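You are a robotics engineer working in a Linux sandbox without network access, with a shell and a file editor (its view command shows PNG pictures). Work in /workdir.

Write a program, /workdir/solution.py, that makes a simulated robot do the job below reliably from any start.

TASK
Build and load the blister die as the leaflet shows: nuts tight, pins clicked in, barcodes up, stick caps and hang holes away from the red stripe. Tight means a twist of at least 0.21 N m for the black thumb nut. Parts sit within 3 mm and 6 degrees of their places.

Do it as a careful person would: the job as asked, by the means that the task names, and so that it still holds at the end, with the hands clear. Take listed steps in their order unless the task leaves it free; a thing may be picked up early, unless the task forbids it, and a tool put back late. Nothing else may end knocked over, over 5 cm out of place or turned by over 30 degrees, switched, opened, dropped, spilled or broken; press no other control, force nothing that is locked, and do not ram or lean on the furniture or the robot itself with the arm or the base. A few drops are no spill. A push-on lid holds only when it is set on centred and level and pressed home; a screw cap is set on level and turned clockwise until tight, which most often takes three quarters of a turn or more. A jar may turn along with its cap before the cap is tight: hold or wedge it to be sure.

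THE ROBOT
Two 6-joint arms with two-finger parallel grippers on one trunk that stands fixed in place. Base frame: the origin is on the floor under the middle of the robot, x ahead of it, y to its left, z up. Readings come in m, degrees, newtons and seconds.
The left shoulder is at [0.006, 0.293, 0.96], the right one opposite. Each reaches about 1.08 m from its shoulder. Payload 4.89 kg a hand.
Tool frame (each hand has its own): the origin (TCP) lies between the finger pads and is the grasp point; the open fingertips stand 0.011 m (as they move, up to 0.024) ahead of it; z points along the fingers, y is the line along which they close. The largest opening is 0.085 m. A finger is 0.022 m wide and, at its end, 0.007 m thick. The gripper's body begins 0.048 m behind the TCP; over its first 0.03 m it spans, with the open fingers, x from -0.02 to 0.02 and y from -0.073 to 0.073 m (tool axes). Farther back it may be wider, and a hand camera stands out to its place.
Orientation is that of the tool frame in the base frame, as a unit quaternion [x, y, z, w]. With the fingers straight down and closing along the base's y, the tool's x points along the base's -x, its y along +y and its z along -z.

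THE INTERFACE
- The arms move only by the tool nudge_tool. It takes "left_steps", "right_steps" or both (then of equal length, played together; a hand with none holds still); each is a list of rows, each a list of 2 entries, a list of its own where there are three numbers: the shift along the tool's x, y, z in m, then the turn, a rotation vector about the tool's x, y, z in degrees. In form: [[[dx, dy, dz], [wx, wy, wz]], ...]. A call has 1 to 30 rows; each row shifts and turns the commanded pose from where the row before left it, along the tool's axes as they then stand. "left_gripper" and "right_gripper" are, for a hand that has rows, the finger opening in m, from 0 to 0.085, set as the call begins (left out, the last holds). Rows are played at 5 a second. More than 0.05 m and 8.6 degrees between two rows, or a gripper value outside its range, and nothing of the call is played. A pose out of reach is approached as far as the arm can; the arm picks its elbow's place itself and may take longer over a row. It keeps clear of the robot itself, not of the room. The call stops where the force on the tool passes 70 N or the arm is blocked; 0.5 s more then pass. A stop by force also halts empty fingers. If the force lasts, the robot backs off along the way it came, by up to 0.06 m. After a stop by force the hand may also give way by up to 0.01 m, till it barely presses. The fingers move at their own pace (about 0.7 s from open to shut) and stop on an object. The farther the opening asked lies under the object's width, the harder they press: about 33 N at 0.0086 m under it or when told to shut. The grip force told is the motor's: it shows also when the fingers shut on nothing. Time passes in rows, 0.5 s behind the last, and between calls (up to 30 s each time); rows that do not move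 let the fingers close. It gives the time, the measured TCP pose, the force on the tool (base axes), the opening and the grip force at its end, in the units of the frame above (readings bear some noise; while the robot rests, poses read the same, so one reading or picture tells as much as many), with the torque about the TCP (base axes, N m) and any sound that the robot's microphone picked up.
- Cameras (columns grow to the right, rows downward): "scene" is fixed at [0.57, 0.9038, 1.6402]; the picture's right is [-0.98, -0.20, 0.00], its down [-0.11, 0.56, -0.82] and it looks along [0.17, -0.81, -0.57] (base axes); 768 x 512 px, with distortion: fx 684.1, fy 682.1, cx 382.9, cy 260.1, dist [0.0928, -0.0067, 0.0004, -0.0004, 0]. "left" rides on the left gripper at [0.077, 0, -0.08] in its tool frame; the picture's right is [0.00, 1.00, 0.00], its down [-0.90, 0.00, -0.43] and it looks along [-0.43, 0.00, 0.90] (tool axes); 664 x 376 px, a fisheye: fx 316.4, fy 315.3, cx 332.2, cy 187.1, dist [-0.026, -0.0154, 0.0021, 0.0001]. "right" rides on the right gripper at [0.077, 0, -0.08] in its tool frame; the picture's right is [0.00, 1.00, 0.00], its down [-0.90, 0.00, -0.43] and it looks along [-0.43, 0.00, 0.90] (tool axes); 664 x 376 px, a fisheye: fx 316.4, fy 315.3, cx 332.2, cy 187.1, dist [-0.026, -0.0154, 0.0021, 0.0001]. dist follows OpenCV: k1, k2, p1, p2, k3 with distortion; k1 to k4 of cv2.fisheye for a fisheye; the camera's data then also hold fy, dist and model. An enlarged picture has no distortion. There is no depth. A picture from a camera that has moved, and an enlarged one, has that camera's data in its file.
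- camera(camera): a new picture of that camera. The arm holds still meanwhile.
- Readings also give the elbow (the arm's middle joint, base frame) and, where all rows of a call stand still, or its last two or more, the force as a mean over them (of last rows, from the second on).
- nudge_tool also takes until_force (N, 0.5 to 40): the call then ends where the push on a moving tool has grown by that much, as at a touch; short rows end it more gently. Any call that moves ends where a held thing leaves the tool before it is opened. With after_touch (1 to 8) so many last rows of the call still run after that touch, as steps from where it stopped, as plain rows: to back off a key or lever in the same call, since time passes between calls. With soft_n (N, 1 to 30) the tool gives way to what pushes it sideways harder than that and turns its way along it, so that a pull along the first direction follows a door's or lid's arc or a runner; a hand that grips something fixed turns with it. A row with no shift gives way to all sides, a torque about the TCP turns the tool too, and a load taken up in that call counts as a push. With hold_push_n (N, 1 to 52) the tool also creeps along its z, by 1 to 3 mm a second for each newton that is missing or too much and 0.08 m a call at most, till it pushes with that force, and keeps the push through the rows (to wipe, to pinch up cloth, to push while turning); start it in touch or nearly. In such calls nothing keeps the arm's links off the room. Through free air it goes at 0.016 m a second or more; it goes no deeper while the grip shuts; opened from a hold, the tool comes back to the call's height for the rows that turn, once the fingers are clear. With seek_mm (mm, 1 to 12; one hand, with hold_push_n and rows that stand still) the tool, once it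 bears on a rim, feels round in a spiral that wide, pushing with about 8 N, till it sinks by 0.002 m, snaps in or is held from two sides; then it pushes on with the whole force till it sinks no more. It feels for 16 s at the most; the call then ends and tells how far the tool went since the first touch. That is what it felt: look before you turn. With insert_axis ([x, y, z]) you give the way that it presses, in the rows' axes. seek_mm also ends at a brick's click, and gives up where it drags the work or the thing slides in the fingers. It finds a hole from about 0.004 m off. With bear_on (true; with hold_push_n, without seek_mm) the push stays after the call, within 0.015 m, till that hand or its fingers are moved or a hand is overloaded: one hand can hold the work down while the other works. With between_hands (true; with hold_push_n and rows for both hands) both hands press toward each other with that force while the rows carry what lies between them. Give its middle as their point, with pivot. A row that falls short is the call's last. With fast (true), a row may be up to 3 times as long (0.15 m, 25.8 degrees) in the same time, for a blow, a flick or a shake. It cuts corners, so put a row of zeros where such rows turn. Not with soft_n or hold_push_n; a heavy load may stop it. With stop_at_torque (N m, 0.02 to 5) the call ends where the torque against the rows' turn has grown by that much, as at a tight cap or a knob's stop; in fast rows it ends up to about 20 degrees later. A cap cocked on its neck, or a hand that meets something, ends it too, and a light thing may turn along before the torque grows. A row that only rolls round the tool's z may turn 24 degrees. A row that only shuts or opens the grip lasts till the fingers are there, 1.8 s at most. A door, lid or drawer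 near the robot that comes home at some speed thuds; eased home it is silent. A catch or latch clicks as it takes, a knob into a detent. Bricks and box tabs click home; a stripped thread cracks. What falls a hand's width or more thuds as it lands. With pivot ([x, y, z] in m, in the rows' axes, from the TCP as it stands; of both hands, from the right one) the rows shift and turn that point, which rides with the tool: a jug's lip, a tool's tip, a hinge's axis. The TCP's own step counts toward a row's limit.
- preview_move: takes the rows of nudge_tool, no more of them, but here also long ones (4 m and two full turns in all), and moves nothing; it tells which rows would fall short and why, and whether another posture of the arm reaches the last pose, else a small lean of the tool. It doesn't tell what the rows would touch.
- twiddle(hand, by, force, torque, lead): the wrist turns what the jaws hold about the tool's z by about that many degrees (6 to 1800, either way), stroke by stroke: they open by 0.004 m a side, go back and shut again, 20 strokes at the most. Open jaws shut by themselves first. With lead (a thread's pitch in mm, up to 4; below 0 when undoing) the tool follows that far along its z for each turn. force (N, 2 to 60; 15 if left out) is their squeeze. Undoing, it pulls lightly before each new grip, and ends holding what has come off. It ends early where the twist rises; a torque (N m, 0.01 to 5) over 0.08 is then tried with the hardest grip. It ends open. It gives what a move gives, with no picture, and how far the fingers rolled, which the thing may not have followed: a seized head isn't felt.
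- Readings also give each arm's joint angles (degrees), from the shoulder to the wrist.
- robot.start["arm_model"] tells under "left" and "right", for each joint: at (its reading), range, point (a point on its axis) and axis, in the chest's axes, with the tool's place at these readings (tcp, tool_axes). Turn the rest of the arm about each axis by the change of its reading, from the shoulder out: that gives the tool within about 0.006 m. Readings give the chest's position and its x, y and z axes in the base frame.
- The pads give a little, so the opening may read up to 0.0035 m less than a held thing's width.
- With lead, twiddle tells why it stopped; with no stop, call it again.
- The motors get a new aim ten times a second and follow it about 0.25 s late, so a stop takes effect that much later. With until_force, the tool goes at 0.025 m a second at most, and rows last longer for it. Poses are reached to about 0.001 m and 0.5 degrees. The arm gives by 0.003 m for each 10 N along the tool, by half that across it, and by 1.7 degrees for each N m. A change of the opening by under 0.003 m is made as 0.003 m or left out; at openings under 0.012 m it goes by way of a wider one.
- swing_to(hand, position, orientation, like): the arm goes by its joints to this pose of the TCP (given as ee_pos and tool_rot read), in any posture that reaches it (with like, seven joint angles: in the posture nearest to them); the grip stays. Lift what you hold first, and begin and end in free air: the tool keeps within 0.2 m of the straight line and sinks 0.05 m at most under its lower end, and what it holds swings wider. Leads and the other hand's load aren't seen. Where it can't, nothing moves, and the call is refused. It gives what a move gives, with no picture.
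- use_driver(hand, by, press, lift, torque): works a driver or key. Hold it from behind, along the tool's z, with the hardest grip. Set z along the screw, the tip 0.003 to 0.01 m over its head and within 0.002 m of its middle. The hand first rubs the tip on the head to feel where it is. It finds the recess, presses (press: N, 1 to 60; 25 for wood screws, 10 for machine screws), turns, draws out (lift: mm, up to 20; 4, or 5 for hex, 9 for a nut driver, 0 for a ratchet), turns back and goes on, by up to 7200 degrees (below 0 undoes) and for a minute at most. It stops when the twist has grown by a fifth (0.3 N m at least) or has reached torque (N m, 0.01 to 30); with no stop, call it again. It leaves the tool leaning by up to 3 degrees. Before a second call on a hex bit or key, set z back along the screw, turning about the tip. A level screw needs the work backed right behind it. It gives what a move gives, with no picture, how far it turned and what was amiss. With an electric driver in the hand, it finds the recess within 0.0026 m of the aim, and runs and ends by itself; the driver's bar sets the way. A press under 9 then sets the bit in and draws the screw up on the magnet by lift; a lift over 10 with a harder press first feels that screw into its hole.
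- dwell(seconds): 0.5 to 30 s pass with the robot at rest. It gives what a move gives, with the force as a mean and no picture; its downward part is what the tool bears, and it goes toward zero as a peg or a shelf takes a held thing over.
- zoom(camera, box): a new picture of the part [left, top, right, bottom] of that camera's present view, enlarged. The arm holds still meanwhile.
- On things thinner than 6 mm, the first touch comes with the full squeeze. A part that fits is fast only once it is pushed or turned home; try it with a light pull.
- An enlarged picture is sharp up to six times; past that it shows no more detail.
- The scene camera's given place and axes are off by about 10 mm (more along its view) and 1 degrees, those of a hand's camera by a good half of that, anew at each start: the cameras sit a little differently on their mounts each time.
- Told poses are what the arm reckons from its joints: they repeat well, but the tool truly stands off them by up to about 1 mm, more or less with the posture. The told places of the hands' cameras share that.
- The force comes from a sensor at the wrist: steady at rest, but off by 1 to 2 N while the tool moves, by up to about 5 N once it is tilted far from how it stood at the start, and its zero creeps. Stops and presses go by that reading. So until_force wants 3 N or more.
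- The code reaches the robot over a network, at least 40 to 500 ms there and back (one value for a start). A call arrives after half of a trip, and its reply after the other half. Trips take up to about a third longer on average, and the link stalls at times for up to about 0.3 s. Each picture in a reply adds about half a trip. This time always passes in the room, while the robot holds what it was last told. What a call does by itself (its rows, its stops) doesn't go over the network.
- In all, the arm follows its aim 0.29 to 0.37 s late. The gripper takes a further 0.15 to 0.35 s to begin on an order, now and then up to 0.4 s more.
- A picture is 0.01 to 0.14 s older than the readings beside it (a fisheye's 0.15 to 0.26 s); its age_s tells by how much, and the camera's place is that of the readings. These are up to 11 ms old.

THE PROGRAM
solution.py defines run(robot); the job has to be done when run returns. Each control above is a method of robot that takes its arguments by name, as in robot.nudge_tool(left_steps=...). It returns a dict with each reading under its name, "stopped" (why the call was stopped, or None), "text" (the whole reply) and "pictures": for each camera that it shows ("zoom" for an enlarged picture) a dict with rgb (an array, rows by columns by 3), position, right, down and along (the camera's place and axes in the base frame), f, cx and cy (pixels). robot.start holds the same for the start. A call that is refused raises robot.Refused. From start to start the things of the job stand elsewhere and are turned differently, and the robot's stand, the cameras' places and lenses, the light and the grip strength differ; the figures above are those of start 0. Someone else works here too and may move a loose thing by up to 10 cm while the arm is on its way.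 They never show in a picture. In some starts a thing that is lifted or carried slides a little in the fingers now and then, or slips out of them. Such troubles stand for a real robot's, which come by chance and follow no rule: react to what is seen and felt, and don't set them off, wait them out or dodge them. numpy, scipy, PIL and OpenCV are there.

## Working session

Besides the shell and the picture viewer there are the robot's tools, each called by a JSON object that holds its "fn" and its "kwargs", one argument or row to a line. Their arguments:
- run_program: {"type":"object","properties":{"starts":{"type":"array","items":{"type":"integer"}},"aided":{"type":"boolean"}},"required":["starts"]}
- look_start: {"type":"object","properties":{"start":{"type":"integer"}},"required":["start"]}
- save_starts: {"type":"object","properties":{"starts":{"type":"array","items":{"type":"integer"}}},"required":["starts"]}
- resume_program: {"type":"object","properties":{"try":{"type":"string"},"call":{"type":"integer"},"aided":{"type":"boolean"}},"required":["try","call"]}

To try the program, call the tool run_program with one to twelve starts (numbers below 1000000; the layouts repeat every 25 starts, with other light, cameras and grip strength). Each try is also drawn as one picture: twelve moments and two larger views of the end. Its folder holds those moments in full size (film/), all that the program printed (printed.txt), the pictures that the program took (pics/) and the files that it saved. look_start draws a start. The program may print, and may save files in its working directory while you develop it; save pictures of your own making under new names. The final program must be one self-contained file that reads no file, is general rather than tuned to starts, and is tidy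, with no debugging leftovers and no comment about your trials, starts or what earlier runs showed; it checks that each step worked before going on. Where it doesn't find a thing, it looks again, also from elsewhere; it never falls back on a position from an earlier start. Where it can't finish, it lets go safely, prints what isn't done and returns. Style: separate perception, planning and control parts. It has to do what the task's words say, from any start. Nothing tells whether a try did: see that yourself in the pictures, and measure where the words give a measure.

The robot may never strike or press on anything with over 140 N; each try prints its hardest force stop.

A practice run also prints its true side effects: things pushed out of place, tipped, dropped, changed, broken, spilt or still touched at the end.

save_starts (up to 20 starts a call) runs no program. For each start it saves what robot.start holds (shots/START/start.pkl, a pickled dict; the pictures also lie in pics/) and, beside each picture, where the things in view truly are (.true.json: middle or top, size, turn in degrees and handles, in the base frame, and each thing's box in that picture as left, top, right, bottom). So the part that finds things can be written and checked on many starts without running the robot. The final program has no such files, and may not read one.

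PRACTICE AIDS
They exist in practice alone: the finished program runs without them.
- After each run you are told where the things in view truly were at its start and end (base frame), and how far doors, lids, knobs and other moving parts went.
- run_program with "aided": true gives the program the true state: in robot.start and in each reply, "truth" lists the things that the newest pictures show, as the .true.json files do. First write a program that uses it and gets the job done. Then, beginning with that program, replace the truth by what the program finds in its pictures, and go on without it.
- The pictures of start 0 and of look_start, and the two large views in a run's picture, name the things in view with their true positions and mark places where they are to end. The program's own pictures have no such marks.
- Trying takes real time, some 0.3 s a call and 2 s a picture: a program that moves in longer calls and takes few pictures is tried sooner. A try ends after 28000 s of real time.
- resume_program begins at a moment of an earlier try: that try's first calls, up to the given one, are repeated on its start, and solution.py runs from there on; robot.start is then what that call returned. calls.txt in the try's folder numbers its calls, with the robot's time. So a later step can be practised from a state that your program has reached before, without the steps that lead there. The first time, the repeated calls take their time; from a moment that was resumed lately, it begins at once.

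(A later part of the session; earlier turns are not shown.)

```bash
cd /workdir/dev; cat src/57_relay.py src/60_paths.py src/70_control.py
```

```text
# ----------------------------------------------------------------------------
# Planning: handing a part on by way of the table
# ----------------------------------------------------------------------------

def free_places(world, part):
    """Poses on the bare table for a part, the handiest first."""
    kind, obstacles = part.kind, world.obstacles(part)
    side = np.sign(world.die.inv(part.pose.p)[1])
    spots = [mm(x, y, 0) for x in range(-200, 120, 25) for y in range(-500, 501, 25)]
    spots.sort(key=lambda spot: np.linalg.norm(spot - mm(-150, 200 * side, 0)))
    yaws = sorted(range(-180, 180, 30), key=abs) if kind.period else [0]
    on_table = world.table.grown(mm(-30, -150, 100))
    for spot in spots:
        middle = world.die(spot) * vec(1, 1, 0) + UP * (TABLE + kind.height)
        if obstacles.distance(middle) > 30 * MM and on_table.distance(middle) < -min(kind.solid.halves[0, 0], 0.03):
            for pose in (Pose(middle, world.die.R @ spin(yaw)) for yaw in yaws if -90 <= yaw < 90 or kind.period > 180):
                if kind.solid.at(pose).clearance(obstacles) > 12 * MM:
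                    yield pose


def plan_relay(reaches, world, part, targets, tries=150):
    """Which arm takes the part to a place from which the first arm can get it to a target, and that site; or None."""
    sources = [Site(reach, world, part.kind, part.pose, part) for reach in reaches]
    able = [source for source in sources if any(source.stance(grip) for grip in source.grips)]
    plans = []
    for pose in islice(free_places(world, part), tries if able else 0):
        stops = {reach: Site(reach, world, part.kind, pose, part) for reach in reaches}
        onward = next(filter(None, (plan_transfer(stops[reaches[0]], target) for target in targets)), None)
        for source in able if onward else []:
            if transfer := plan_transfer(source, stops[source.reach]):
                plans.append((transfer.cost + onward.cost, stops[source.reach]))
        if len(plans) >= 12:
            break
    return min(plans, key=lambda plan: plan[0])[1] if plans else None

# ----------------------------------------------------------------------------
# Planning: views and routes
# ----------------------------------------------------------------------------

CRUISE = TABLE + 95 * MM        # nothing of the hand or its load comes lower than this on a longer move


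def view_of(reach, lens, world, target, yaw, slant, distance):
    """A tool pose from which the camera faces `target`, leaning outward as far as the reach needs; or None."""
    hinge = np.cross(-UP, unit((target - reach.base) * vec(1, 1, 0)))
    hand = Solid.of(*hand_boxes(0.085))
    for lean in range(0, 60, 5):
        tool = Pose(vec(0, 0, 0), turn(hinge * lean) @ hand_pose(target, yaw, slant).R)
        tool = tool.shifted(target - (tool @ lens.mount)(UP * distance))
        if (reach.margin(tool) > 10 * MM and hand.at(tool).corners[:, 2].min() > CRUISE - 10 * MM
                and hand.at(tool).clearance(world.backdrop) > 15 * MM):
            return tool
    return None


def line_is_clear(reach, body, room, start, end, gap):
    """Whether a straight move stays within reach and keeps `gap` from the room, or what its ends leave of it."""
    gap = min(gap, *(reach.with_wrist(body, pose).clearance(room) - 2 * MM for pose in (start, end)))
    margin = min(0.0, reach.margin(start), reach.margin(end)) - 1 * MM
    return all(reach.margin(pose) > margin and reach.with_wrist(body, pose).clearance(room) > gap
               for pose in reach.line(start, end, 20 * MM, 6.0))


def routes(reach, body, room, start, end):
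    """Lists of waypoints that take `body`, given in the tool frame, from start to end by a clear way."""
    distance, angle = start.gap(end)
    if distance < 50 * MM and angle < 30 and line_is_clear(reach, body, room, start, end, 10 * MM):
        yield [end]
    for lift, pull in sorted(product((0, 0.03, 0.07, 0.12), (0, 0.03, 0.07, 0.15)), key=sum):
        ups = [pose.raised(max(0.0, CRUISE - body.at(pose).corners[:, 2].min()) + lift) for pose in (start, end)]
        ins = [pose.shifted(pull * unit((reach.base - pose.p) * vec(1, 1, 0))) for pose in ups]
        lowest = min(body.at(pose).corners[:, 2].min() for pose in reach.line(*ins, 40 * MM, 10.0))
        waypoints = [start, *ins, end]
        if (lowest > CRUISE - 10 * MM and min(reach.margin(pose) for pose in ins) > 0
                and all(line_is_clear(reach, body, room, a, b, 15 * MM) for a, b in zip(waypoints, waypoints[1:]))):
            yield waypoints[1:]

# ----------------------------------------------------------------------------
# Control: one arm
# ----------------------------------------------------------------------------

class Trouble(Exception):
    """A step went wrong in a way that another attempt may mend."""


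class Arm:
    """One arm with its gripper and camera."""
    ROW_TIME, ROW_SHIFT, ROW_TURN, ROW_ROLL, ROWS = 0.2, 0.048, 8.4, 23.0, 30

    def __init__(self, robot, side):
        self.robot, self.side = robot, side
        self.reach, self.lens = Reach(robot.start, side), Lens(robot.start, side)
        self.reply = robot.start
        self.aim, self.sounds = self.pose, []

    def read(self, name):
        return self.reply[f"{self.side}_{name}"]

    @property
    def pose(self):
        return Pose(np.array(self.read("ee_pos")), Rotation.from_quat(self.read("tool_rot")).as_matrix())

    @property
    def opening(self):
        return self.read("grip_width")

    @property
    def force(self):
        return np.array(self.read("wrist_force"))

    @property
    def twist(self):
        return self.read("ft_torque")[2]

    @property
    def holding(self):
        return self.read("finger_force") > 1.0 and self.opening > 4 * MM

    def note(self, reply):
        self.reply = reply
        self.sounds += [line for line in reply["text"].splitlines() if line.startswith("heard")]

    def play(self, poses, opening=None, rest=0, **options):
        """Runs through the poses, one a row; returns why it was stopped, or None."""
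        poses = list(poses)
        poses += (poses[-1:] or [self.aim]) * rest
        while poses:
            batch, poses = poses[:self.ROWS], poses[self.ROWS:]
            steps = [a.inv @ b for a, b in zip([self.aim] + batch, batch)]
            call = {self.side + "_steps": [[step.p.tolist(), turn_of(step.R).round(6).tolist()] for step in steps]}
            if opening is not None:
                call[self.side + "_gripper"], opening = float(np.clip(opening, 0.0, 0.085)), None
            self.note(self.robot.nudge_tool(**call, **options))
            self.aim = batch[-1]
            if self.reply["stopped"] or "hold_push_n" in options:
                self.aim = self.pose
                return self.reply["stopped"]
        return None

    def rows(self, start, waypoints, speed):
        poses = [start]
        for waypoint in waypoints:
            if max(poses[-1].gap(waypoint)) > 1e-5:
                poses += self.reach.line(poses[-1], waypoint, min(self.ROW_SHIFT, speed * self.ROW_TIME), self.ROW_TURN)
        return poses[1:]

    def move(self, *waypoints, speed=0.24, **options):
        """Moves through free air."""
        if stopped := self.play(self.rows(self.aim, waypoints, speed), **options):
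            raise Trouble(f"the {self.side} arm was stopped: {stopped}")

    def settle(self, tool, tolerance=0.25 * MM, speed=0.08):
        """Moves to a pose and works off what the joints fall short of it."""
        self.move(tool, speed=speed, rest=1)
        for _ in range(3):
            miss = self.pose.p - tool.p
            self.aim = self.pose
            if np.linalg.norm(miss * vec(1, 1, 0.4)) < tolerance and self.pose.gap(tool)[1] < 0.2:
                break
            self.move(tool, rest=1)

    def feel_down(self, tool, force, speed=0.025):
        """Goes down to a pose unless it meets this force first; returns how far above the pose it ended."""
        self.play(self.rows(self.aim, [tool], speed), until_force=force)
        return self.pose.p[2] - tool.p[2]

    def seek(self, push, width):
        """Presses straight down and feels round for a hole."""
        self.play([], rest=3, hold_push_n=push, seek_mm=width / MM, insert_axis=(self.aim.R.T @ -UP).tolist())

    def set_fingers(self, opening):
        self.play([], opening, rest=1)

    def roll(self, angle, sink=0.0, **options):
        """Turns about the tool's axis, clockwise from behind, and goes along it by `sink`."""
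        rows = max(1, int(np.ceil(abs(angle) / self.ROW_ROLL)))
        shares = np.arange(1, rows + 1) / rows
        return self.play([self.aim @ Pose(UP * sink * t, spin(angle * t)) for t in shares], **options)

    def look(self, points=None):
        """An enlarged picture round `points`; without them, the widest square one."""
        least = self.lens.size[1] if points is None else 56
        points = (self.aim @ self.lens.mount)(UP) if points is None else points
        reply = self.robot.zoom(camera=self.side, box=self.lens.box_round(self.aim, points, least))
        return Picture(reply["pictures"]["zoom"], self.lens, self.opening)
```

```bash
cd /workdir/dev; cat src/75_handling.py src/80_job.py; cat exp/dbg.py exp/log.py
```

```text
# ----------------------------------------------------------------------------
# Control: looking round, and carrying parts
# ----------------------------------------------------------------------------

@dataclass(eq=False)
class Load:
    """A part in a hand."""
    part: Part
    grip: Grip
    held: Pose                  # the part's pose in the tool frame
    origin: Pose                # where it was taken from


class Bench:
    """Both arms at the table. One works at a time while the other is parked; the right one builds."""
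    FIRST_VIEWS = [(0.82, -0.2), (0.72, -0.3), (0.8, -0.05), (0.8, -0.45), (0.65, -0.1)]
    CALIBRATION_VIEWS = [(0, -20, 0.34), (0, 0, 0.23), (80, 0, 0.23), (80, -10, 0.32), (150, 0, 0.28),
                         (-100, -10, 0.32), (-100, 0, 0.23)]

    def __init__(self, robot):
        self.right, self.left = Arm(robot, "right"), Arm(robot, "left")
        self.arm, self.load, self.world = self.right, None, None

    @staticmethod
    def parking(arm):
        return hand_pose(vec(0.5, -0.5 * arm.reach.sign, 1.05))

    def use(self, arm):
        if arm is not self.arm:
            self.travel(self.parking(self.arm))
            self.arm = arm

    def travel(self, tool, opening=None):
        """Takes the working hand to a pose by a clear route, and lets it come to rest."""
        arm = self.arm
        body = [Solid.of(*hand_boxes(max(arm.opening, opening or 0)))]
        body += [self.load.part.kind.solid.at(self.load.held)] if self.load else []
        waypoints = plan_route(arm.reach, Solid.union(body), self.world.room(), arm.aim, tool)
        if waypoints is None:
            raise Trouble("there is no clear way for the hand")
        arm.move(*waypoints, opening=opening, rest=2)

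    def look_at(self, target, yaw=0, slant=-10, distance=0.34):
        """A wide picture of a place on the table; None if the working arm can't get one."""
        tool = view_of(self.arm.reach, self.arm.lens, self.world, target, yaw, slant, distance)
        if tool is None:
            return None
        self.travel(tool, 0.085)
        return self.arm.look()

    def locate_die(self):
        self.left.move(self.parking(self.left))
        for x, y in self.FIRST_VIEWS:
            self.right.move(hand_pose(vec(x, y, 1.04), 0, -10), opening=0.085, rest=2)
            picture = self.right.look()
            self.right.lens.balance(picture)
            if die := find_die(picture):
                self.world = World(die)
                return
        raise Trouble("the base plate is not to be seen")

    def calibrate(self, yaw, farther):
        """Finds the working camera's mount, and the die's place, from several looks at the die."""
        arm, die, pictures = self.arm, self.world.die, []
        for turn_on in (0, 25, -25):
            views = (self.look_at(die(mm(-38, 0, 0)), yaw + turn_on + view_yaw, slant, distance + farther)
                     for view_yaw, slant, distance in self.CALIBRATION_VIEWS)
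            pictures += [picture for picture in views if picture]
            arm.lens.mount = arm.lens.told
            pose, misfit = calibrate(arm.lens, pictures, die, DIE.outline)
            if misfit < 1.2:
                return pose, pictures
        raise Trouble(f"the {arm.side} camera's pictures of the base plate don't agree")

    def survey(self):
        """Calibrates both cameras and maps the table."""
        self.locate_die()
        die, pictures = self.calibrate(0, 0.0)
        self.world = World(die)
        pictures += self.sweep([(-130, 0), (-130, -240), (-130, -480), (110, -480), (110, -240), (110, 0)])
        self.use(self.left)
        left_side = self.sweep([(-130, 400), (-130, 220), (110, 400), (110, 220)])
        self.left.lens.balance(left_side[0])
        self.calibrate(-40, 0.03)
        for picture in pictures + left_side:
            self.world.observe(picture)
            picture.cache.clear()
        self.world.map_backdrop(pictures + left_side)

    def sweep(self, spots):
        pictures = [self.look_at(self.world.die(mm(x, y, -12))) for x, y in spots]
        return [picture for picture in pictures if picture]

    def search(self, kind):
        """Looks round, from where one was lost to all over the table, till one more part of a kind is known."""
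        wanted = self.world.missing(kind) - 1
        near = self.world.lost.get(kind, self.world.die.p) * vec(1, 1, 0) + UP * TABLE
        spots = [self.world.die(mm(x, y, -12)) for x in (-160, -30, 100) for y in range(-540, 460, 140)]
        spots.sort(key=lambda spot: np.linalg.norm(spot - near))
        looks = [(near, 0, 0.3), (near, 90, 0.24), (near, -90, 0.24)]
        for spot, yaw, distance in looks + [(spot, yaw, 0.26) for yaw in (0, 100) for spot in spots]:
            self.use(self.left if self.world.die.inv(spot)[1] > 0.3 else self.right)
            if picture := self.look_at(spot, yaw, -10, distance):
                self.world.observe(picture)
            if self.world.missing(kind) <= wanted:
                return
        raise Trouble(f"a {kind.name} is not to be found")

    def site(self, kind, pose, without=None):
        return site(self.arm.reach, self.world, kind, pose, without)

    def close_look(self, kind, pose):
        margin = 25 * MM if kind.small else 10 * MM
        return self.arm.look(kind.solid.at(pose).grown(margin * vec(1, 1, 0)).corners)

    def inspect(self, part):
        """Looks at a part from where the hand stands and brings its pose up to date."""
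        picture = self.close_look(part.kind, part.pose)
        pose, share = refit(picture, part.kind, part.pose)
        if share < part.kind.good:
            self.world.forget(part)
            self.arm.move(self.arm.aim.at_height(max(self.arm.aim.p[2], TABLE + 0.09)), speed=0.1, rest=2)
            self.world.observe(self.arm.look())
            raise Trouble(f"a {part.kind.name} is no longer where it was seen")
        part.pose, part.grain = pose, self.world.grain(picture, pose)

    def line_up(self, part, target):
        """Hovers over a part and looks again till the plan to take it to `target` holds; None if it no longer does."""
        for looks in range(5):
            transfer = plan_transfer(part.kind, self.site(part.kind, part.pose, part), target)
            if transfer is None:
                return None
            above = transfer.pick.tool.raised(HOVER)
            distance, angle = above.gap(self.arm.aim)
            if looks and distance < 15 * MM and angle < 25:
                return transfer
            self.travel(above, transfer.pick.grip.width + PLAY)
            self.inspect(part)
        return transfer

    def take(self, part, stance):
        """Grips a part from the hover above it and lifts it."""
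        arm, tool, grip, seen = self.arm, stance.tool, stance.grip, part.pose
        arm.move(tool.raised(HOVER - 10 * MM), opening=grip.width + PLAY)
        arm.settle(tool.raised(25 * MM), 0.5 * MM)
        self.inspect(part)
        if part.pose.gap(seen)[0] > 2.5 * MM or part.pose.gap(seen)[1] > 10:
            arm.move(tool.raised(HOVER), speed=0.1, rest=1)
            raise Trouble(f"a {part.kind.name} has shifted")
        if arm.feel_down(tool, 5.0) > 2.5 * MM:
            arm.move(tool.raised(HOVER), speed=0.08, rest=1)
            raise Trouble(f"the fingers met something beside a {part.kind.name}")
        arm.set_fingers(grip.shut)
        if arm.opening < grip.width - 4 * MM:
            arm.set_fingers(grip.width + PLAY)
            arm.move(tool.raised(HOVER), speed=0.08, rest=1)
            raise Trouble(f"the fingers shut beside a {part.kind.name}")
        held = arm.pose.inv @ stance.pose
        held = replace(grip.tool.inv, p=held.p * vec(1, 0, 1) + grip.tool.inv.p * vec(0, 1, 0))
        self.load = Load(part, grip, held, stance.pose)
        part.state = "held"
        arm.move(tool.raised(15 * MM), speed=0.04)
        arm.move(tool.raised(HOVER), speed=0.12, rest=1)

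    def let_go(self, pose, state):
        """Opens the fingers, notes the part at `pose` and rises to the hover above it."""
        arm, load = self.arm, self.load
        arm.set_fingers(load.grip.width + PLAY)
        load.part.pose, load.part.state, self.load = pose, state, None
        arm.move(arm.aim.raised(15 * MM), speed=0.05)
        arm.move(arm.aim.raised(HOVER - 15 * MM), speed=0.12, rest=2)

    def choose(self, kind, targets):
        """The loose part that is the easiest to take to one of the targets, with that target; or None."""
        sources = {part: site(self.right.reach, self.world, kind, part.pose, part) for part in self.world.loose(kind)}
        for target in targets:
            transfers = {part: plan_transfer(kind, source, target) for part, source in sources.items()}
            if any(transfers.values()):
                return min(filter(transfers.get, transfers), key=lambda part: transfers[part].cost), target
        return None

    def fetch(self, kind, *goals):
        """Gets a part into the right hand so that it can be set at one of the goals; returns its pose there."""
        for _ in range(5):
            if not self.world.loose(kind):
                self.search(kind)
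            targets = [site(self.right.reach, self.world, kind, goal) for goal in goals]
            if choice := self.choose(kind, targets):
                self.use(self.right)
                if transfer := self.line_up(*choice):
                    self.take(choice[0], transfer.pick)
                    return transfer.place.pose
            else:
                self.relay(kind, targets[0])
        raise Trouble(f"no grip on a {kind.name} serves")

    def relay(self, kind, target):
        """Lays a part of this kind at a place on the table from which the right hand can take it to `target`."""
        for part in self.world.loose(kind):
            if plan := plan_relay([self.right, self.left], self.world, part, target):
                arm, transfer = plan
                self.use(arm)
                if transfer := self.line_up(part, self.site(kind, transfer.place.pose.levelled, part)):
                    self.take(part, transfer.pick)
                    self.lay_down(transfer.place.pose)
                return
        raise Trouble(f"no {kind.name} can be reached")

    def check_load(self):
        """Makes sure that the part is still in the fingers, and looks how it sits there."""
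        if not self.arm.holding:
            raise Trouble(f"a {self.load.part.kind.name} has slipped out of the fingers")

    def carry_to(self, pose, height):
        """Brings the load to `height` over a pose; returns the tool pose that sets it down there."""
        self.travel((pose @ self.load.held.inv).raised(height + 15 * MM))
        self.check_load()
        tool = pose @ self.load.held.inv
        self.arm.settle(tool.raised(height))
        return tool

    def lay_down(self, pose):
        tool = self.carry_to(pose, 25 * MM)
        self.arm.feel_down(tool, 4.0)
        self.let_go(pose.levelled, "loose")

    def recover(self):
        """After trouble: frees the hand, and puts back what it still holds or notes where it was lost."""
        arm, load = self.arm, self.load
        arm.play([], rest=2)
        if load and not arm.holding:
            load.part.pose, self.load = arm.pose @ load.held, None
            self.world.forget(load.part)
        arm.move(arm.aim.at_height(max(arm.aim.p[2], TABLE + 0.13)), speed=0.06, rest=1)
        if self.load:
            self.lay_down(load.origin)

# ----------------------------------------------------------------------------
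# The job
# ----------------------------------------------------------------------------

class Job:
    """The leaflet's steps. The pins lie flat, so each is first stood in the rack and then taken from above."""
    ATTEMPTS = 6
    TIGHT, LEAD = 0.33, 1.25 * MM

    def __init__(self, bench):
        self.bench, self.arm = bench, bench.right

    @property
    def world(self):
        return self.bench.world

    def seat(self, place, height):
        return self.world.die @ Pose.level(*(place + UP * height * MM))

    def steps(self):
        """Each step's name, its method and its place on the die."""
        groups = [("riser bar", self.set_riser, STUDS), ("nest board", self.set_board, [mm(0, 0, 0)]),
                  ("thumb nut", self.screw_on_nut, STUDS), ("guide pin", self.click_in_pin, PIN_HOLES),
                  ("blister", self.load_blister, NESTS), ("glue stick", self.load_stick, NESTS),
                  ("card", self.load_card, NESTS)]
        return [(f"{name} {n} of {len(places)}", method, place)
                for name, method, places in groups for n, place in enumerate(places, 1)]

    def persist(self, action, *arguments):
        """Repeats an action till it has worked; returns whether it has."""
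        for attempt in range(self.ATTEMPTS):
            try:
                if attempt:
                    self.bench.recover()
                action(*arguments)
                return True
            except Trouble as trouble:
                print("Trying again:", trouble)
        return False

    def confirm(self, part):
        """Looks whether a part that was let go sits at its place."""

    def rack_pin(self):
        taken = Solid.union(part.solid for part in self.world.loose(STANDING_PIN))
        holes = [hole for hole in map(self.world.die, RACK_HOLES) if taken.distance(hole) > 5 * MM]
        pose = self.bench.fetch(PIN, *(Pose(hole + UP * 2 * MM, PIN_UPRIGHT.R) for hole in holes)).raised(-2 * MM)
        tool, part = self.bench.carry_to(pose, 10.5 * MM), self.bench.load.part
        if self.arm.feel_down(tool.raised(1 * MM), 3.0) > 3 * MM:
            self.arm.seek(6.0, 3 * MM)
        part.kind = STANDING_PIN
        self.bench.let_go(Pose.level(*pose.p), "loose")

    def thread_on(self, kind, seat, entry):
        """Lowers a part over the studs."""
        pose = self.bench.fetch(kind, seat)
        tool, part = self.bench.carry_to(pose, entry + 3 * MM), self.bench.load.part
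        for _ in range(3):
            if self.arm.feel_down(tool.raised(-2 * MM), 8.0) < 5 * MM:
                break
            self.arm.seek(10.0, 4 * MM)
        self.bench.let_go(seat, "home")
        self.confirm(part)

    def set_riser(self, stud):
        self.thread_on(RISER, self.seat(stud, 24), 45 * MM)

    def set_board(self, middle):
        self.thread_on(BOARD, self.seat(middle, 34), 21 * MM)

    def screw_on_nut(self, stud):
        pose = self.bench.fetch(NUT, self.seat(stud, 61))
        tool, part = self.bench.carry_to(pose, 3 * MM), self.bench.load.part
        if self.arm.feel_down(tool.raised(-6 * MM), 5.0) > 4.5 * MM:
            self.arm.seek(6.0, 3 * MM)
        self.bench.let_go(self.seat(stud, 57.6), "home")
        self.tighten(part, self.seat(stud, 50))
        self.confirm(part)

    def tighten(self, nut, seat):
        """Runs a nut down in long, light strokes, then draws it up in small steps with a hard grip."""
        arm, wide, light, hard = self.arm, 34 * MM, 26 * MM, 16 * MM
        grip = pinch(mm(0, 0, -8), 4.5 * MM, 28 * MM, 0, 0)
        tool = nut.pose @ grip
        self.bench.travel(tool.raised(HOVER), wide)
        arm.settle(tool.raised(17 * MM))
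        arm.feel_down(tool, 5.0)
        lowest = (seat @ grip).p[2]
        for _ in range(14):
            self.regrip(wide, light, 150)
            sink = min(self.LEAD * 300 / 360, arm.aim.p[2] - lowest)
            if arm.roll(300, sink, stop_at_torque=0.08) and arm.holding:
                self.regrip(wide, hard, 100)
                if self.draw_up():
                    break
        else:
            raise Trouble("a thumb nut doesn't get tight")
        arm.set_fingers(wide)
        nut.pose = seat
        arm.move(arm.aim.raised(HOVER), speed=0.08, rest=2)

    def regrip(self, wide, shut, roll):
        """Opens, turns the wrist back to this roll and shuts again."""
        self.arm.set_fingers(wide)
        self.arm.roll(self.arm.reach.solve(self.arm.aim)[1] - roll, rest=1)
        self.arm.set_fingers(shut)

    def draw_up(self):
        """Turns on in small steps; returns whether the twist of a tight nut was reached and held."""
        arm = self.arm
        zero = self.mean_twist()
        for _ in range(45):
            if arm.roll(2.0, rest=2) or not arm.holding:
                return False
            if arm.twist - zero > self.TIGHT - 0.05 and self.mean_twist() - zero > self.TIGHT:
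                return True
        return False

    def mean_twist(self):
        return np.mean([self.arm.play([], rest=2) or self.arm.twist for _ in range(3)])

    def click_in_pin(self, hole):
        if not self.world.loose(STANDING_PIN):
            self.rack_pin()
        pose = self.bench.fetch(STANDING_PIN, self.seat(hole, 34))
        tool, part = self.bench.carry_to(pose, 10.5 * MM), self.bench.load.part
        self.arm.sounds.clear()
        self.arm.feel_down(tool, 4.0)
        self.arm.seek(35.0, 3 * MM)
        self.bench.let_go(pose, "home")
        self.confirm(part)

    def lay_in(self, kind, seat, clear, drop):
        """Lowers a light part from `clear` above its seat and lets it go from `drop` above it."""
        pose = self.bench.fetch(kind, seat.raised(drop))
        tool, part = self.bench.carry_to(pose, clear - drop), self.bench.load.part
        self.arm.feel_down(tool, 3.0)
        self.bench.let_go(seat, "home")
        self.confirm(part)

    def load_blister(self, nest):
        self.lay_in(BLISTER, self.seat(nest, 35), 34 * MM, 4.5 * MM)

    def load_stick(self, nest):
        self.lay_in(STICK, self.seat(nest, 16.5), 40 * MM, 24 * MM)

    def load_card(self, nest):
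        self.lay_in(CARD, self.seat(nest, 35.8), 22 * MM, 4.5 * MM)


def run(robot):
    bench = Bench(robot)
    job = Job(bench)
    bench.survey()
    for _ in range(PIN.count):
        job.persist(job.rack_pin)
    for name, method, place in job.steps():
        if not job.persist(method, place):
            print("Not done:", name)
            break
    bench.travel(bench.parking(bench.arm))

import pickle, time
np.set_printoptions(precision=4, suppress=True, linewidth=200)
def keep(pic, name, **extra):
    ok, buf = cv2.imencode('.jpg', pic.rgb[..., ::-1], [cv2.IMWRITE_JPEG_QUALITY, 98, cv2.IMWRITE_JPEG_SAMPLING_FACTOR, cv2.IMWRITE_JPEG_SAMPLING_FACTOR_444])
    pickle.dump(dict(png=buf, f=pic.f, centre=pic.centre, tool=(pic.tool.p, pic.tool.R), told=(pic.lens.told.p, pic.lens.told.R), mount=(pic.lens.mount.p, pic.lens.mount.R), gains=pic.lens.gains, opening=pic.opening, **extra), open(name + '.pk', 'wb'))
    return pic
def extra_text(arm):
    return [l for l in arm.reply['text'].split('\n') if l.strip() and not l.startswith(('time', 'left', 'right', 'chest', 'truth'))]
def state(arm, tag='', ref=None):
    ref = ref or arm.aim
    d = (arm.pose.p - ref.p)*1000
    print(f"{tag} t={arm.reply['time']} d={d.round(1)} r={turn_of(arm.pose.R@ref.R.T).round(1)} w={arm.opening*1000:.1f} g={arm.read('finger_force')} F={arm.force} T={arm.read('ft_torque')}", extra_text(arm) or '')
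KINDS={k.name:k for k in LOOSE_KINDS+[STANDING_PIN]}
def dump_state(b, name='state'):
    W=b.world; P=lambda p:(p.p,p.R); S=lambda s:(s.middles,s.axes,s.halves)
    d=dict(die=P(W.die), parts=[(p.kind.name,P(p.pose),p.grain,p.state) for p in W.parts], fixtures=[S(s) for s in W.fixtures], backdrop=S(W.backdrop),
           lens={a.side:(P(a.lens.mount),P(a.lens.told),a.lens.gains) for a in (b.right,b.left)}, arm=b.arm.side, time=max(b.right.reply["time"],b.left.reply["time"]))
    pickle.dump(d,open(name+'.st','wb'))
def load_state(b, path):
    d=pickle.load(open(path,'rb')); W=b.world=World(Pose(*d['die']))
    W.parts=[Part(KINDS[n],Pose(*p),g,s) for n,p,g,s in d['parts']]; W.fixtures=[Solid(*s) for s in d['fixtures']]; W.backdrop=Solid(*d['backdrop'])
    for a in (b.right,b.left):
        m,t,g=d['lens'][a.side]; a.lens.mount,a.lens.told,a.lens.gains=Pose(*m),Pose(*t),g
    b.arm=getattr(b,d['arm'])
_look=Arm.look; _n=[0]; TAG=['p']
def _logged_look(self, points=None):
    p=_look(self,points); _n[0]+=1
    keep(p, f'{_n[0]:03d}_{self.side[0]}_{TAG[0]}'); return p
Arm.look=_logged_look
def resume_bench(robot, path):
    now=robot.start; base=pickle.load(open('/workdir/shots/0/start.pkl','rb'))
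    robot.start=base; b=Bench(robot); robot.start=now
    for a in (b.right,b.left): a.reply=now; a.aim=a.pose
    load_state(b,path); return b
import glob
def find_state(robot):
    t=robot.start['time']
    for f in sorted(glob.glob('/workdir/runs/*/*.st'),reverse=True):
        d=pickle.load(open(f,'rb'))
        tt=d.get('time') or float(open(f.rsplit('/',1)[0]+'/calls.txt').read().split('\n')[-2].split()[1])
        if abs(tt-t)<0.051: print('state',f[14:]); return f
def begin(robot):
    if robot.start['time']<1:
        b=Bench(robot); b.survey(); b.use(b.right); dump_state(b,'survey'); return b
    return resume_bench(robot,find_state(robot))
def fmt(P): return f'{(P.p*1000).round(1)} {turn_of(P.R).round(1)}'
def inhand(b,tag):
    load,kind=b.load,b.load.part.kind; TAG[0]='hand_'+tag
    p=b.close_look(kind,b.arm.aim@load.held); P0=p.tool@load.held; keep(p,f'{_n[0]:03d}_{b.arm.side[0]}_{TAG[0]}',kind=kind.name,pose=(P0.p,P0.R)); TAG[0]='p'
    for fr in (np.eye(6)[[0]],IN_THE_GRIP,ANY_WAY):
        P,sh=fit_edges([p],P0,kind.outline,fr,4*MM); print('  inhand',tag,fmt(P0.inv@P),round(sh,2))
def seen(b,kind,P0,tag,frs=(LEVEL,ANY_WAY)):
    TAG[0]='seen_'+tag; p=b.close_look(kind,P0); keep(p,f'{_n[0]:03d}_{b.arm.side[0]}_{TAG[0]}',kind=kind.name,pose=(P0.p,P0.R)); TAG[0]='p'
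    for fr in frs:
        P,sh=fit_edges([p],P0,kind.outline,fr,4*MM); print('  seen',tag,fmt(P0.inv@P),round(sh,2))
def retry(f,*a):
    for i in range(6):
        try: return f(*a)
        except Trouble as t: print('trouble:',t)

import sys, builtins
_log=open('log.txt','w'); _print=builtins.print
def print(*a,**k):
    _print(*a,**k,file=_log,flush=True)
    if a and isinstance(a[0],str) and a[0].startswith(('Trying','Not done','Done','!')): _print(*a,**k)
B=[None]
def wrap_method(cls,name,before=None,after=None):
    f=getattr(cls,name)
    def g(self,*a,**k):
        if before: before(self,*a,**k)
        r=f(self,*a,**k)
        if after: after(self,r,*a,**k)
        return r
    setattr(cls,name,g)
CALLS=[0]
def _note(self,r,reply):
    CALLS[0]+=1
    ex=[l[:110] for l in extra_text(self) if 'as much as was asked' not in l and 'amount asked' not in l]
    if ex: print(f"    [{reply['time']}] w={self.opening*1000:.1f} g={self.read('finger_force')}",ex)
wrap_method(Arm,'note',after=_note)
def brief(arm,tag,ref):
    d=(arm.pose.p-ref.p)*1000
    print(f"  {tag} t={arm.reply['time']} d={d.round(1)} r={turn_of(arm.pose.R@ref.R.T).round(1)} w={arm.opening*1000:.1f} g={arm.read('finger_force')} F={arm.force}")
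REF=[None]
wrap_method(Arm,'feel_down',after=lambda s,r,tool,*a,**k: (REF.__setitem__(0,tool),brief(s,'feel',tool)))
wrap_method(Arm,'seek',after=lambda s,r,*a,**k: brief(s,'seek',REF[0]))
def _take0(b,part,stance):
    B[0]=b; W=b.world
    print(f"take {part.kind.name} {b.arm.side} t={b.arm.reply['time']} pic={_n[0]} at {(W.die.inv(part.pose.p)*1000).round()} yaw {part.pose.yaw:.0f} lean {stance.tool.lean:.0f} w {stance.grip.width*1000:.1f} cost {stance.grip.cost:.1f}+{stance.cost:.1f}")
def inhand(b,tag):
    load,kind=b.load,b.load.part.kind; TAG[0]='hand_'+tag
    p=b.close_look(kind,b.arm.aim@load.held); P0=p.tool@load.held; keep(p,f'{_n[0]:03d}_{b.arm.side[0]}_{TAG[0]}',kind=kind.name,pose=(P0.p,P0.R)); TAG[0]='p'
    out=[]
    for fr in (np.eye(6)[[0]],IN_THE_GRIP):
        P,sh=fit_edges([p],P0,kind.outline,fr,4*MM); D=P0.inv@P; out.append(f'x={D.p[0]*1000:.1f} z={D.p[2]*1000:.1f} p={turn_of(D.R)[1]:.1f} ({sh:.2f})')
    print('  inhand',_n[0],f"w={b.arm.opening*1000:.1f} g={b.arm.read('finger_force')}",*out)
wrap_method(Bench,'take',before=_take0,after=lambda b,r,*a: inhand(b,'lift'))
wrap_method(Bench,'check_load',after=lambda b,r: inhand(b,'over'))
def _confirm(j,part):
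    b=j.bench; kind=part.kind; P0=part.pose
    TAG[0]='seen'; p=b.close_look(kind,P0); keep(p,f'{_n[0]:03d}_{b.arm.side[0]}_{TAG[0]}',kind=kind.name,pose=(P0.p,P0.R)); TAG[0]='p'
    out=[]
    for fr in (LEVEL,LEVEL_ANY_HEIGHT):
        P,sh=fit_part([p],kind,P0,4*MM,fr); D=P0.inv@P; out.append(f'{(D.p*1000).round(1)} {D.yaw:.1f} ({sh:.2f})')
    print('  seen',_n[0],kind.name,*out)
wrap_method(Job,'confirm',before=_confirm)
wrap_method(Job,'mean_twist',after=lambda j,r: print('  twist',round(r,2),'roll',round(j.arm.reach.solve(j.arm.pose)[1]),'z',round((j.arm.pose.p[2]-0.752)*1000,1)))
wrap_method(Job,'regrip',after=lambda j,r,*a: print('  regrip',round(j.arm.opening*1000,1),j.arm.read('finger_force'),'z',round((j.arm.pose.p[2]-0.752)*1000,1)))
def _persist(j,r,action,*a):
    dump_state(j.bench,f"t{int(max(j.bench.right.reply['time'],j.bench.left.reply['time'])):04d}")
    print('=',action.__name__,r,j.arm.reply['time'])
wrap_method(Job,'persist',after=_persist)
wrap_method(Bench,'survey',after=lambda b,r: (dump_state(b,'survey'),print('survey',b.world.die.p,{k.name:b.world.missing(k) for k in LOOSE_KINDS if b.world.missing(k)})))
wrap_method(Bench,'search',before=lambda b,k: print('search',k.name,'pic',_n[0]))
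wrap_method(Bench,'relay',before=lambda b,k,t: print('relay',k.name))
```

```bash
cd /workdir/dev; cat pl1.py st.py show.py; ls /workdir /workdir/runs /workdir/shots; ls /workdir/out 2>/dev/null | head -30
```

```text
from ev1 import *
import time,sys
START=pickle.load(open('/workdir/shots/0/start.pkl','rb'))
class A:
    def __init__(s,side): s.reach=Reach(START,side); s.side=side
R,L=A('right'),A('left')
DIES={s:(x,y) for (x,y),ss in {(.855,-.2):(0,1,3,9,16,17,19,21,22,23),(.805,-.25):(2,4,5,7,11,12,14,20),(.805,-.2):(6,8,13,15,24),(.805,-.3):(10,),(.905,-.2):(18,)}.items() for s in ss}
def truth_world(s):
    W=World(Pose.level(*DIES[s],0.752))
    for k,P in truth_of(s):
        if k is BOARD: P=P@Pose.level(-0.006,0,0)
        if k.perch: P=P.at_height(W.heights(k)[0])
        W.parts.append(Part(k,P))
        if k.perch: W.fixtures.append(k.perch.at(P))
    wall = Solid.of((mm(0,-220,0), mm(200,220,300)))
    far=max([W.die.inv(q.solid.corners)[:,0].max() for q in W.parts if abs(W.die.inv(q.pose.p)[1])<0.2]+[0.16])+0.01
    W.backdrop=wall.at(W.die@Pose(vec(far,0,-0.012),turn(vec(0,18,0))))
    return W
SEATS=[(PIN,None) for h in RACK_HOLES]+[(RISER,Pose.level(*(h+mm(0,0,24)))) for h in STUDS]+[(BOARD,Pose.level(0,0,0.034))]+[(NUT,Pose.level(*(h+mm(0,0,58)))) for h in STUDS[:1]]\
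  +[(STANDING_PIN,Pose.level(*(h+mm(0,0,34)))) for h in PIN_HOLES]+[(BLISTER,Pose.level(*(h+mm(0,0,39.5)))) for h in NESTS]+[(STICK,Pose.level(*(h+mm(0,0,41)))) for h in NESTS]+[(CARD,Pose.level(*(h+mm(0,0,40.3)))) for h in NESTS]
if __name__=='__main__':
  for s in map(int,sys.argv[1:]):
    W=truth_world(s); out=[]; t0=time.time(); holes=list(RACK_HOLES)
    for kind,seat in SEATS:
        goals=[W.die@seat] if seat else [W.die@Pose(h+mm(0,0,3.5),PIN_UPRIGHT.R) for h in holes]
        tg=[Site(R.reach,W,kind,g,exact=True) for g in goals]
        src={p:Site(R.reach,W,kind,p.pose,p) for p in W.loose(kind)}; n=kind.name.split()[-1][:3]
        if not src: continue
        for k,tgt in enumerate(tg):
            good=[x for x in [(plan_transfer(src[p],tgt),p) for p in src] if x[0]]
            if good: break
        if good:
            pl,p=min(good,key=lambda x:x[0].cost)
            if pl.cost>4.5: out.append(f'{n}{pl.cost:.1f}')
        else:
            k=0
            for p in src:
                t=time.time(); r=plan_relay([R.reach,L.reach],W,p,tg)
                if r:
                    tr=plan_transfer(Site(r.reach,W,kind,p.pose,p),r)
                    out.append(f'{n}[{"r" if r.reach is R.reach else "l"}{tr.cost:.1f} {time.time()-t:.0f}s]'); break
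            else: out.append(f'{n}[FAIL {(W.die.inv(p.pose.p)*1000).round()[:2]} {p.pose.yaw:.0f}]')
        goal=goals[k]; p.pose=goal; p.state='home'
        if kind is PIN: holes.pop(k); p.kind=STANDING_PIN; p.pose=Pose(goal.p-mm(0,0,3.5),np.eye(3)); p.state='loose'
        if kind in(BLISTER,STICK,CARD): p.pose=p.pose.raised(-0.0045 if kind is not STICK else -0.024)
    print(s,W.die.p[:2],'%.0fs'%(time.time()-t0),' '.join(out),flush=True)
from ev1 import *
KINDS={k.name:k for k in LOOSE_KINDS+[STANDING_PIN]}
def load_world(path):
    d=pickle.load(open(path,'rb')); W=World(Pose(*d['die']))
    W.parts=[Part(KINDS[n],Pose(*p),g,s) for n,p,g,s in d['parts']]; W.fixtures=[Solid(*s) for s in d['fixtures']]; W.backdrop=Solid(*d['backdrop'])
    lens={}
    for side,(m,t,g) in d['lens'].items():
        L=Lens.__new__(Lens); L.mount,L.told,L.gains=Pose(*m),Pose(*t),g; lens[side[0]]=L
    return W,lens
def pics_of(d,lens,pat='*'):
    return [load(f,lens[f.split('/')[-1][4]]) for f in sorted(glob.glob(f'{d}/[0-9][0-9][0-9]_{pat}.pk'))]
def crop(p,point,size=120,out=240):
    u,v=p.project(point); return cv2.resize(cv2.getRectSubPix(p.rgb,(size,size),(float(u),float(v))),(out,out),interpolation=cv2.INTER_CUBIC)
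from st import *
import sys
# usage: show.py rundir cols scale pattern...
d='/workdir/runs/'+sys.argv[1]; ims=[]
for pat in sys.argv[4:]:
    for f in sorted(glob.glob(f'{d}/{pat}*.pk')):
        p=load(f); im=p.rgb.copy()
        if 'kind' in p.extra:
            k={**KINDS,'base plate':DIE}[p.extra['kind']]; im=draw(p,Pose(*p.extra['pose']),k.outline)
        im=cv2.resize(im,(664,664)); cv2.putText(im,f.split('/')[-1][:-3],(5,25),0,0.8,(255,255,255),2); ims.append(im)
sheet('a.png',ims,int(sys.argv[2]),float(sys.argv[3]))
/workdir:
__pycache__
dev
out
pics
runs
shots
solution.py
start0

/workdir/runs:
003_start0
004_start0
005_start0
006_start0
007_start1
007_start2
007_start3
008_start0
008_start3
009_start4
009_start7
010_start25
010_start26
010_start27
010_start28
010_start29
010_start30
011_start31
011_start32
011_start33
011_start35
011_start36
011_start39
011_start43
011_start48
012_start39
013_start39
014_start39
015_start39
016_start39
017_start25
017_start27
017_start29
017_start39
018_start25
019_start25

/workdir/shots:
0
1
10
11
12
13
14
15
16
17
18
19
2
20
21
22
23
24
3
4
5
6
7
8
9
a.png
b.png
cal010.pk
cal_010_25l.pk
cal_010_25r.pk
cal_010_26l.pk
cal_010_26r.pk
cal_010_27l.pk
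cal_010_27r.pk
cal_010_28l.pk
cal_010_28r.pk
cal_010_29l.pk
cal_010_29r.pk
cal_010_30l.pk
cal_010_30r.pk
dies.pk
leaf.png
m1.png
m2.png
m3.png
p0.txt
p1.txt
survey.png
world25.pk
world26.pk
world27.pk
world28.pk
world29.pk
world30.pk
```

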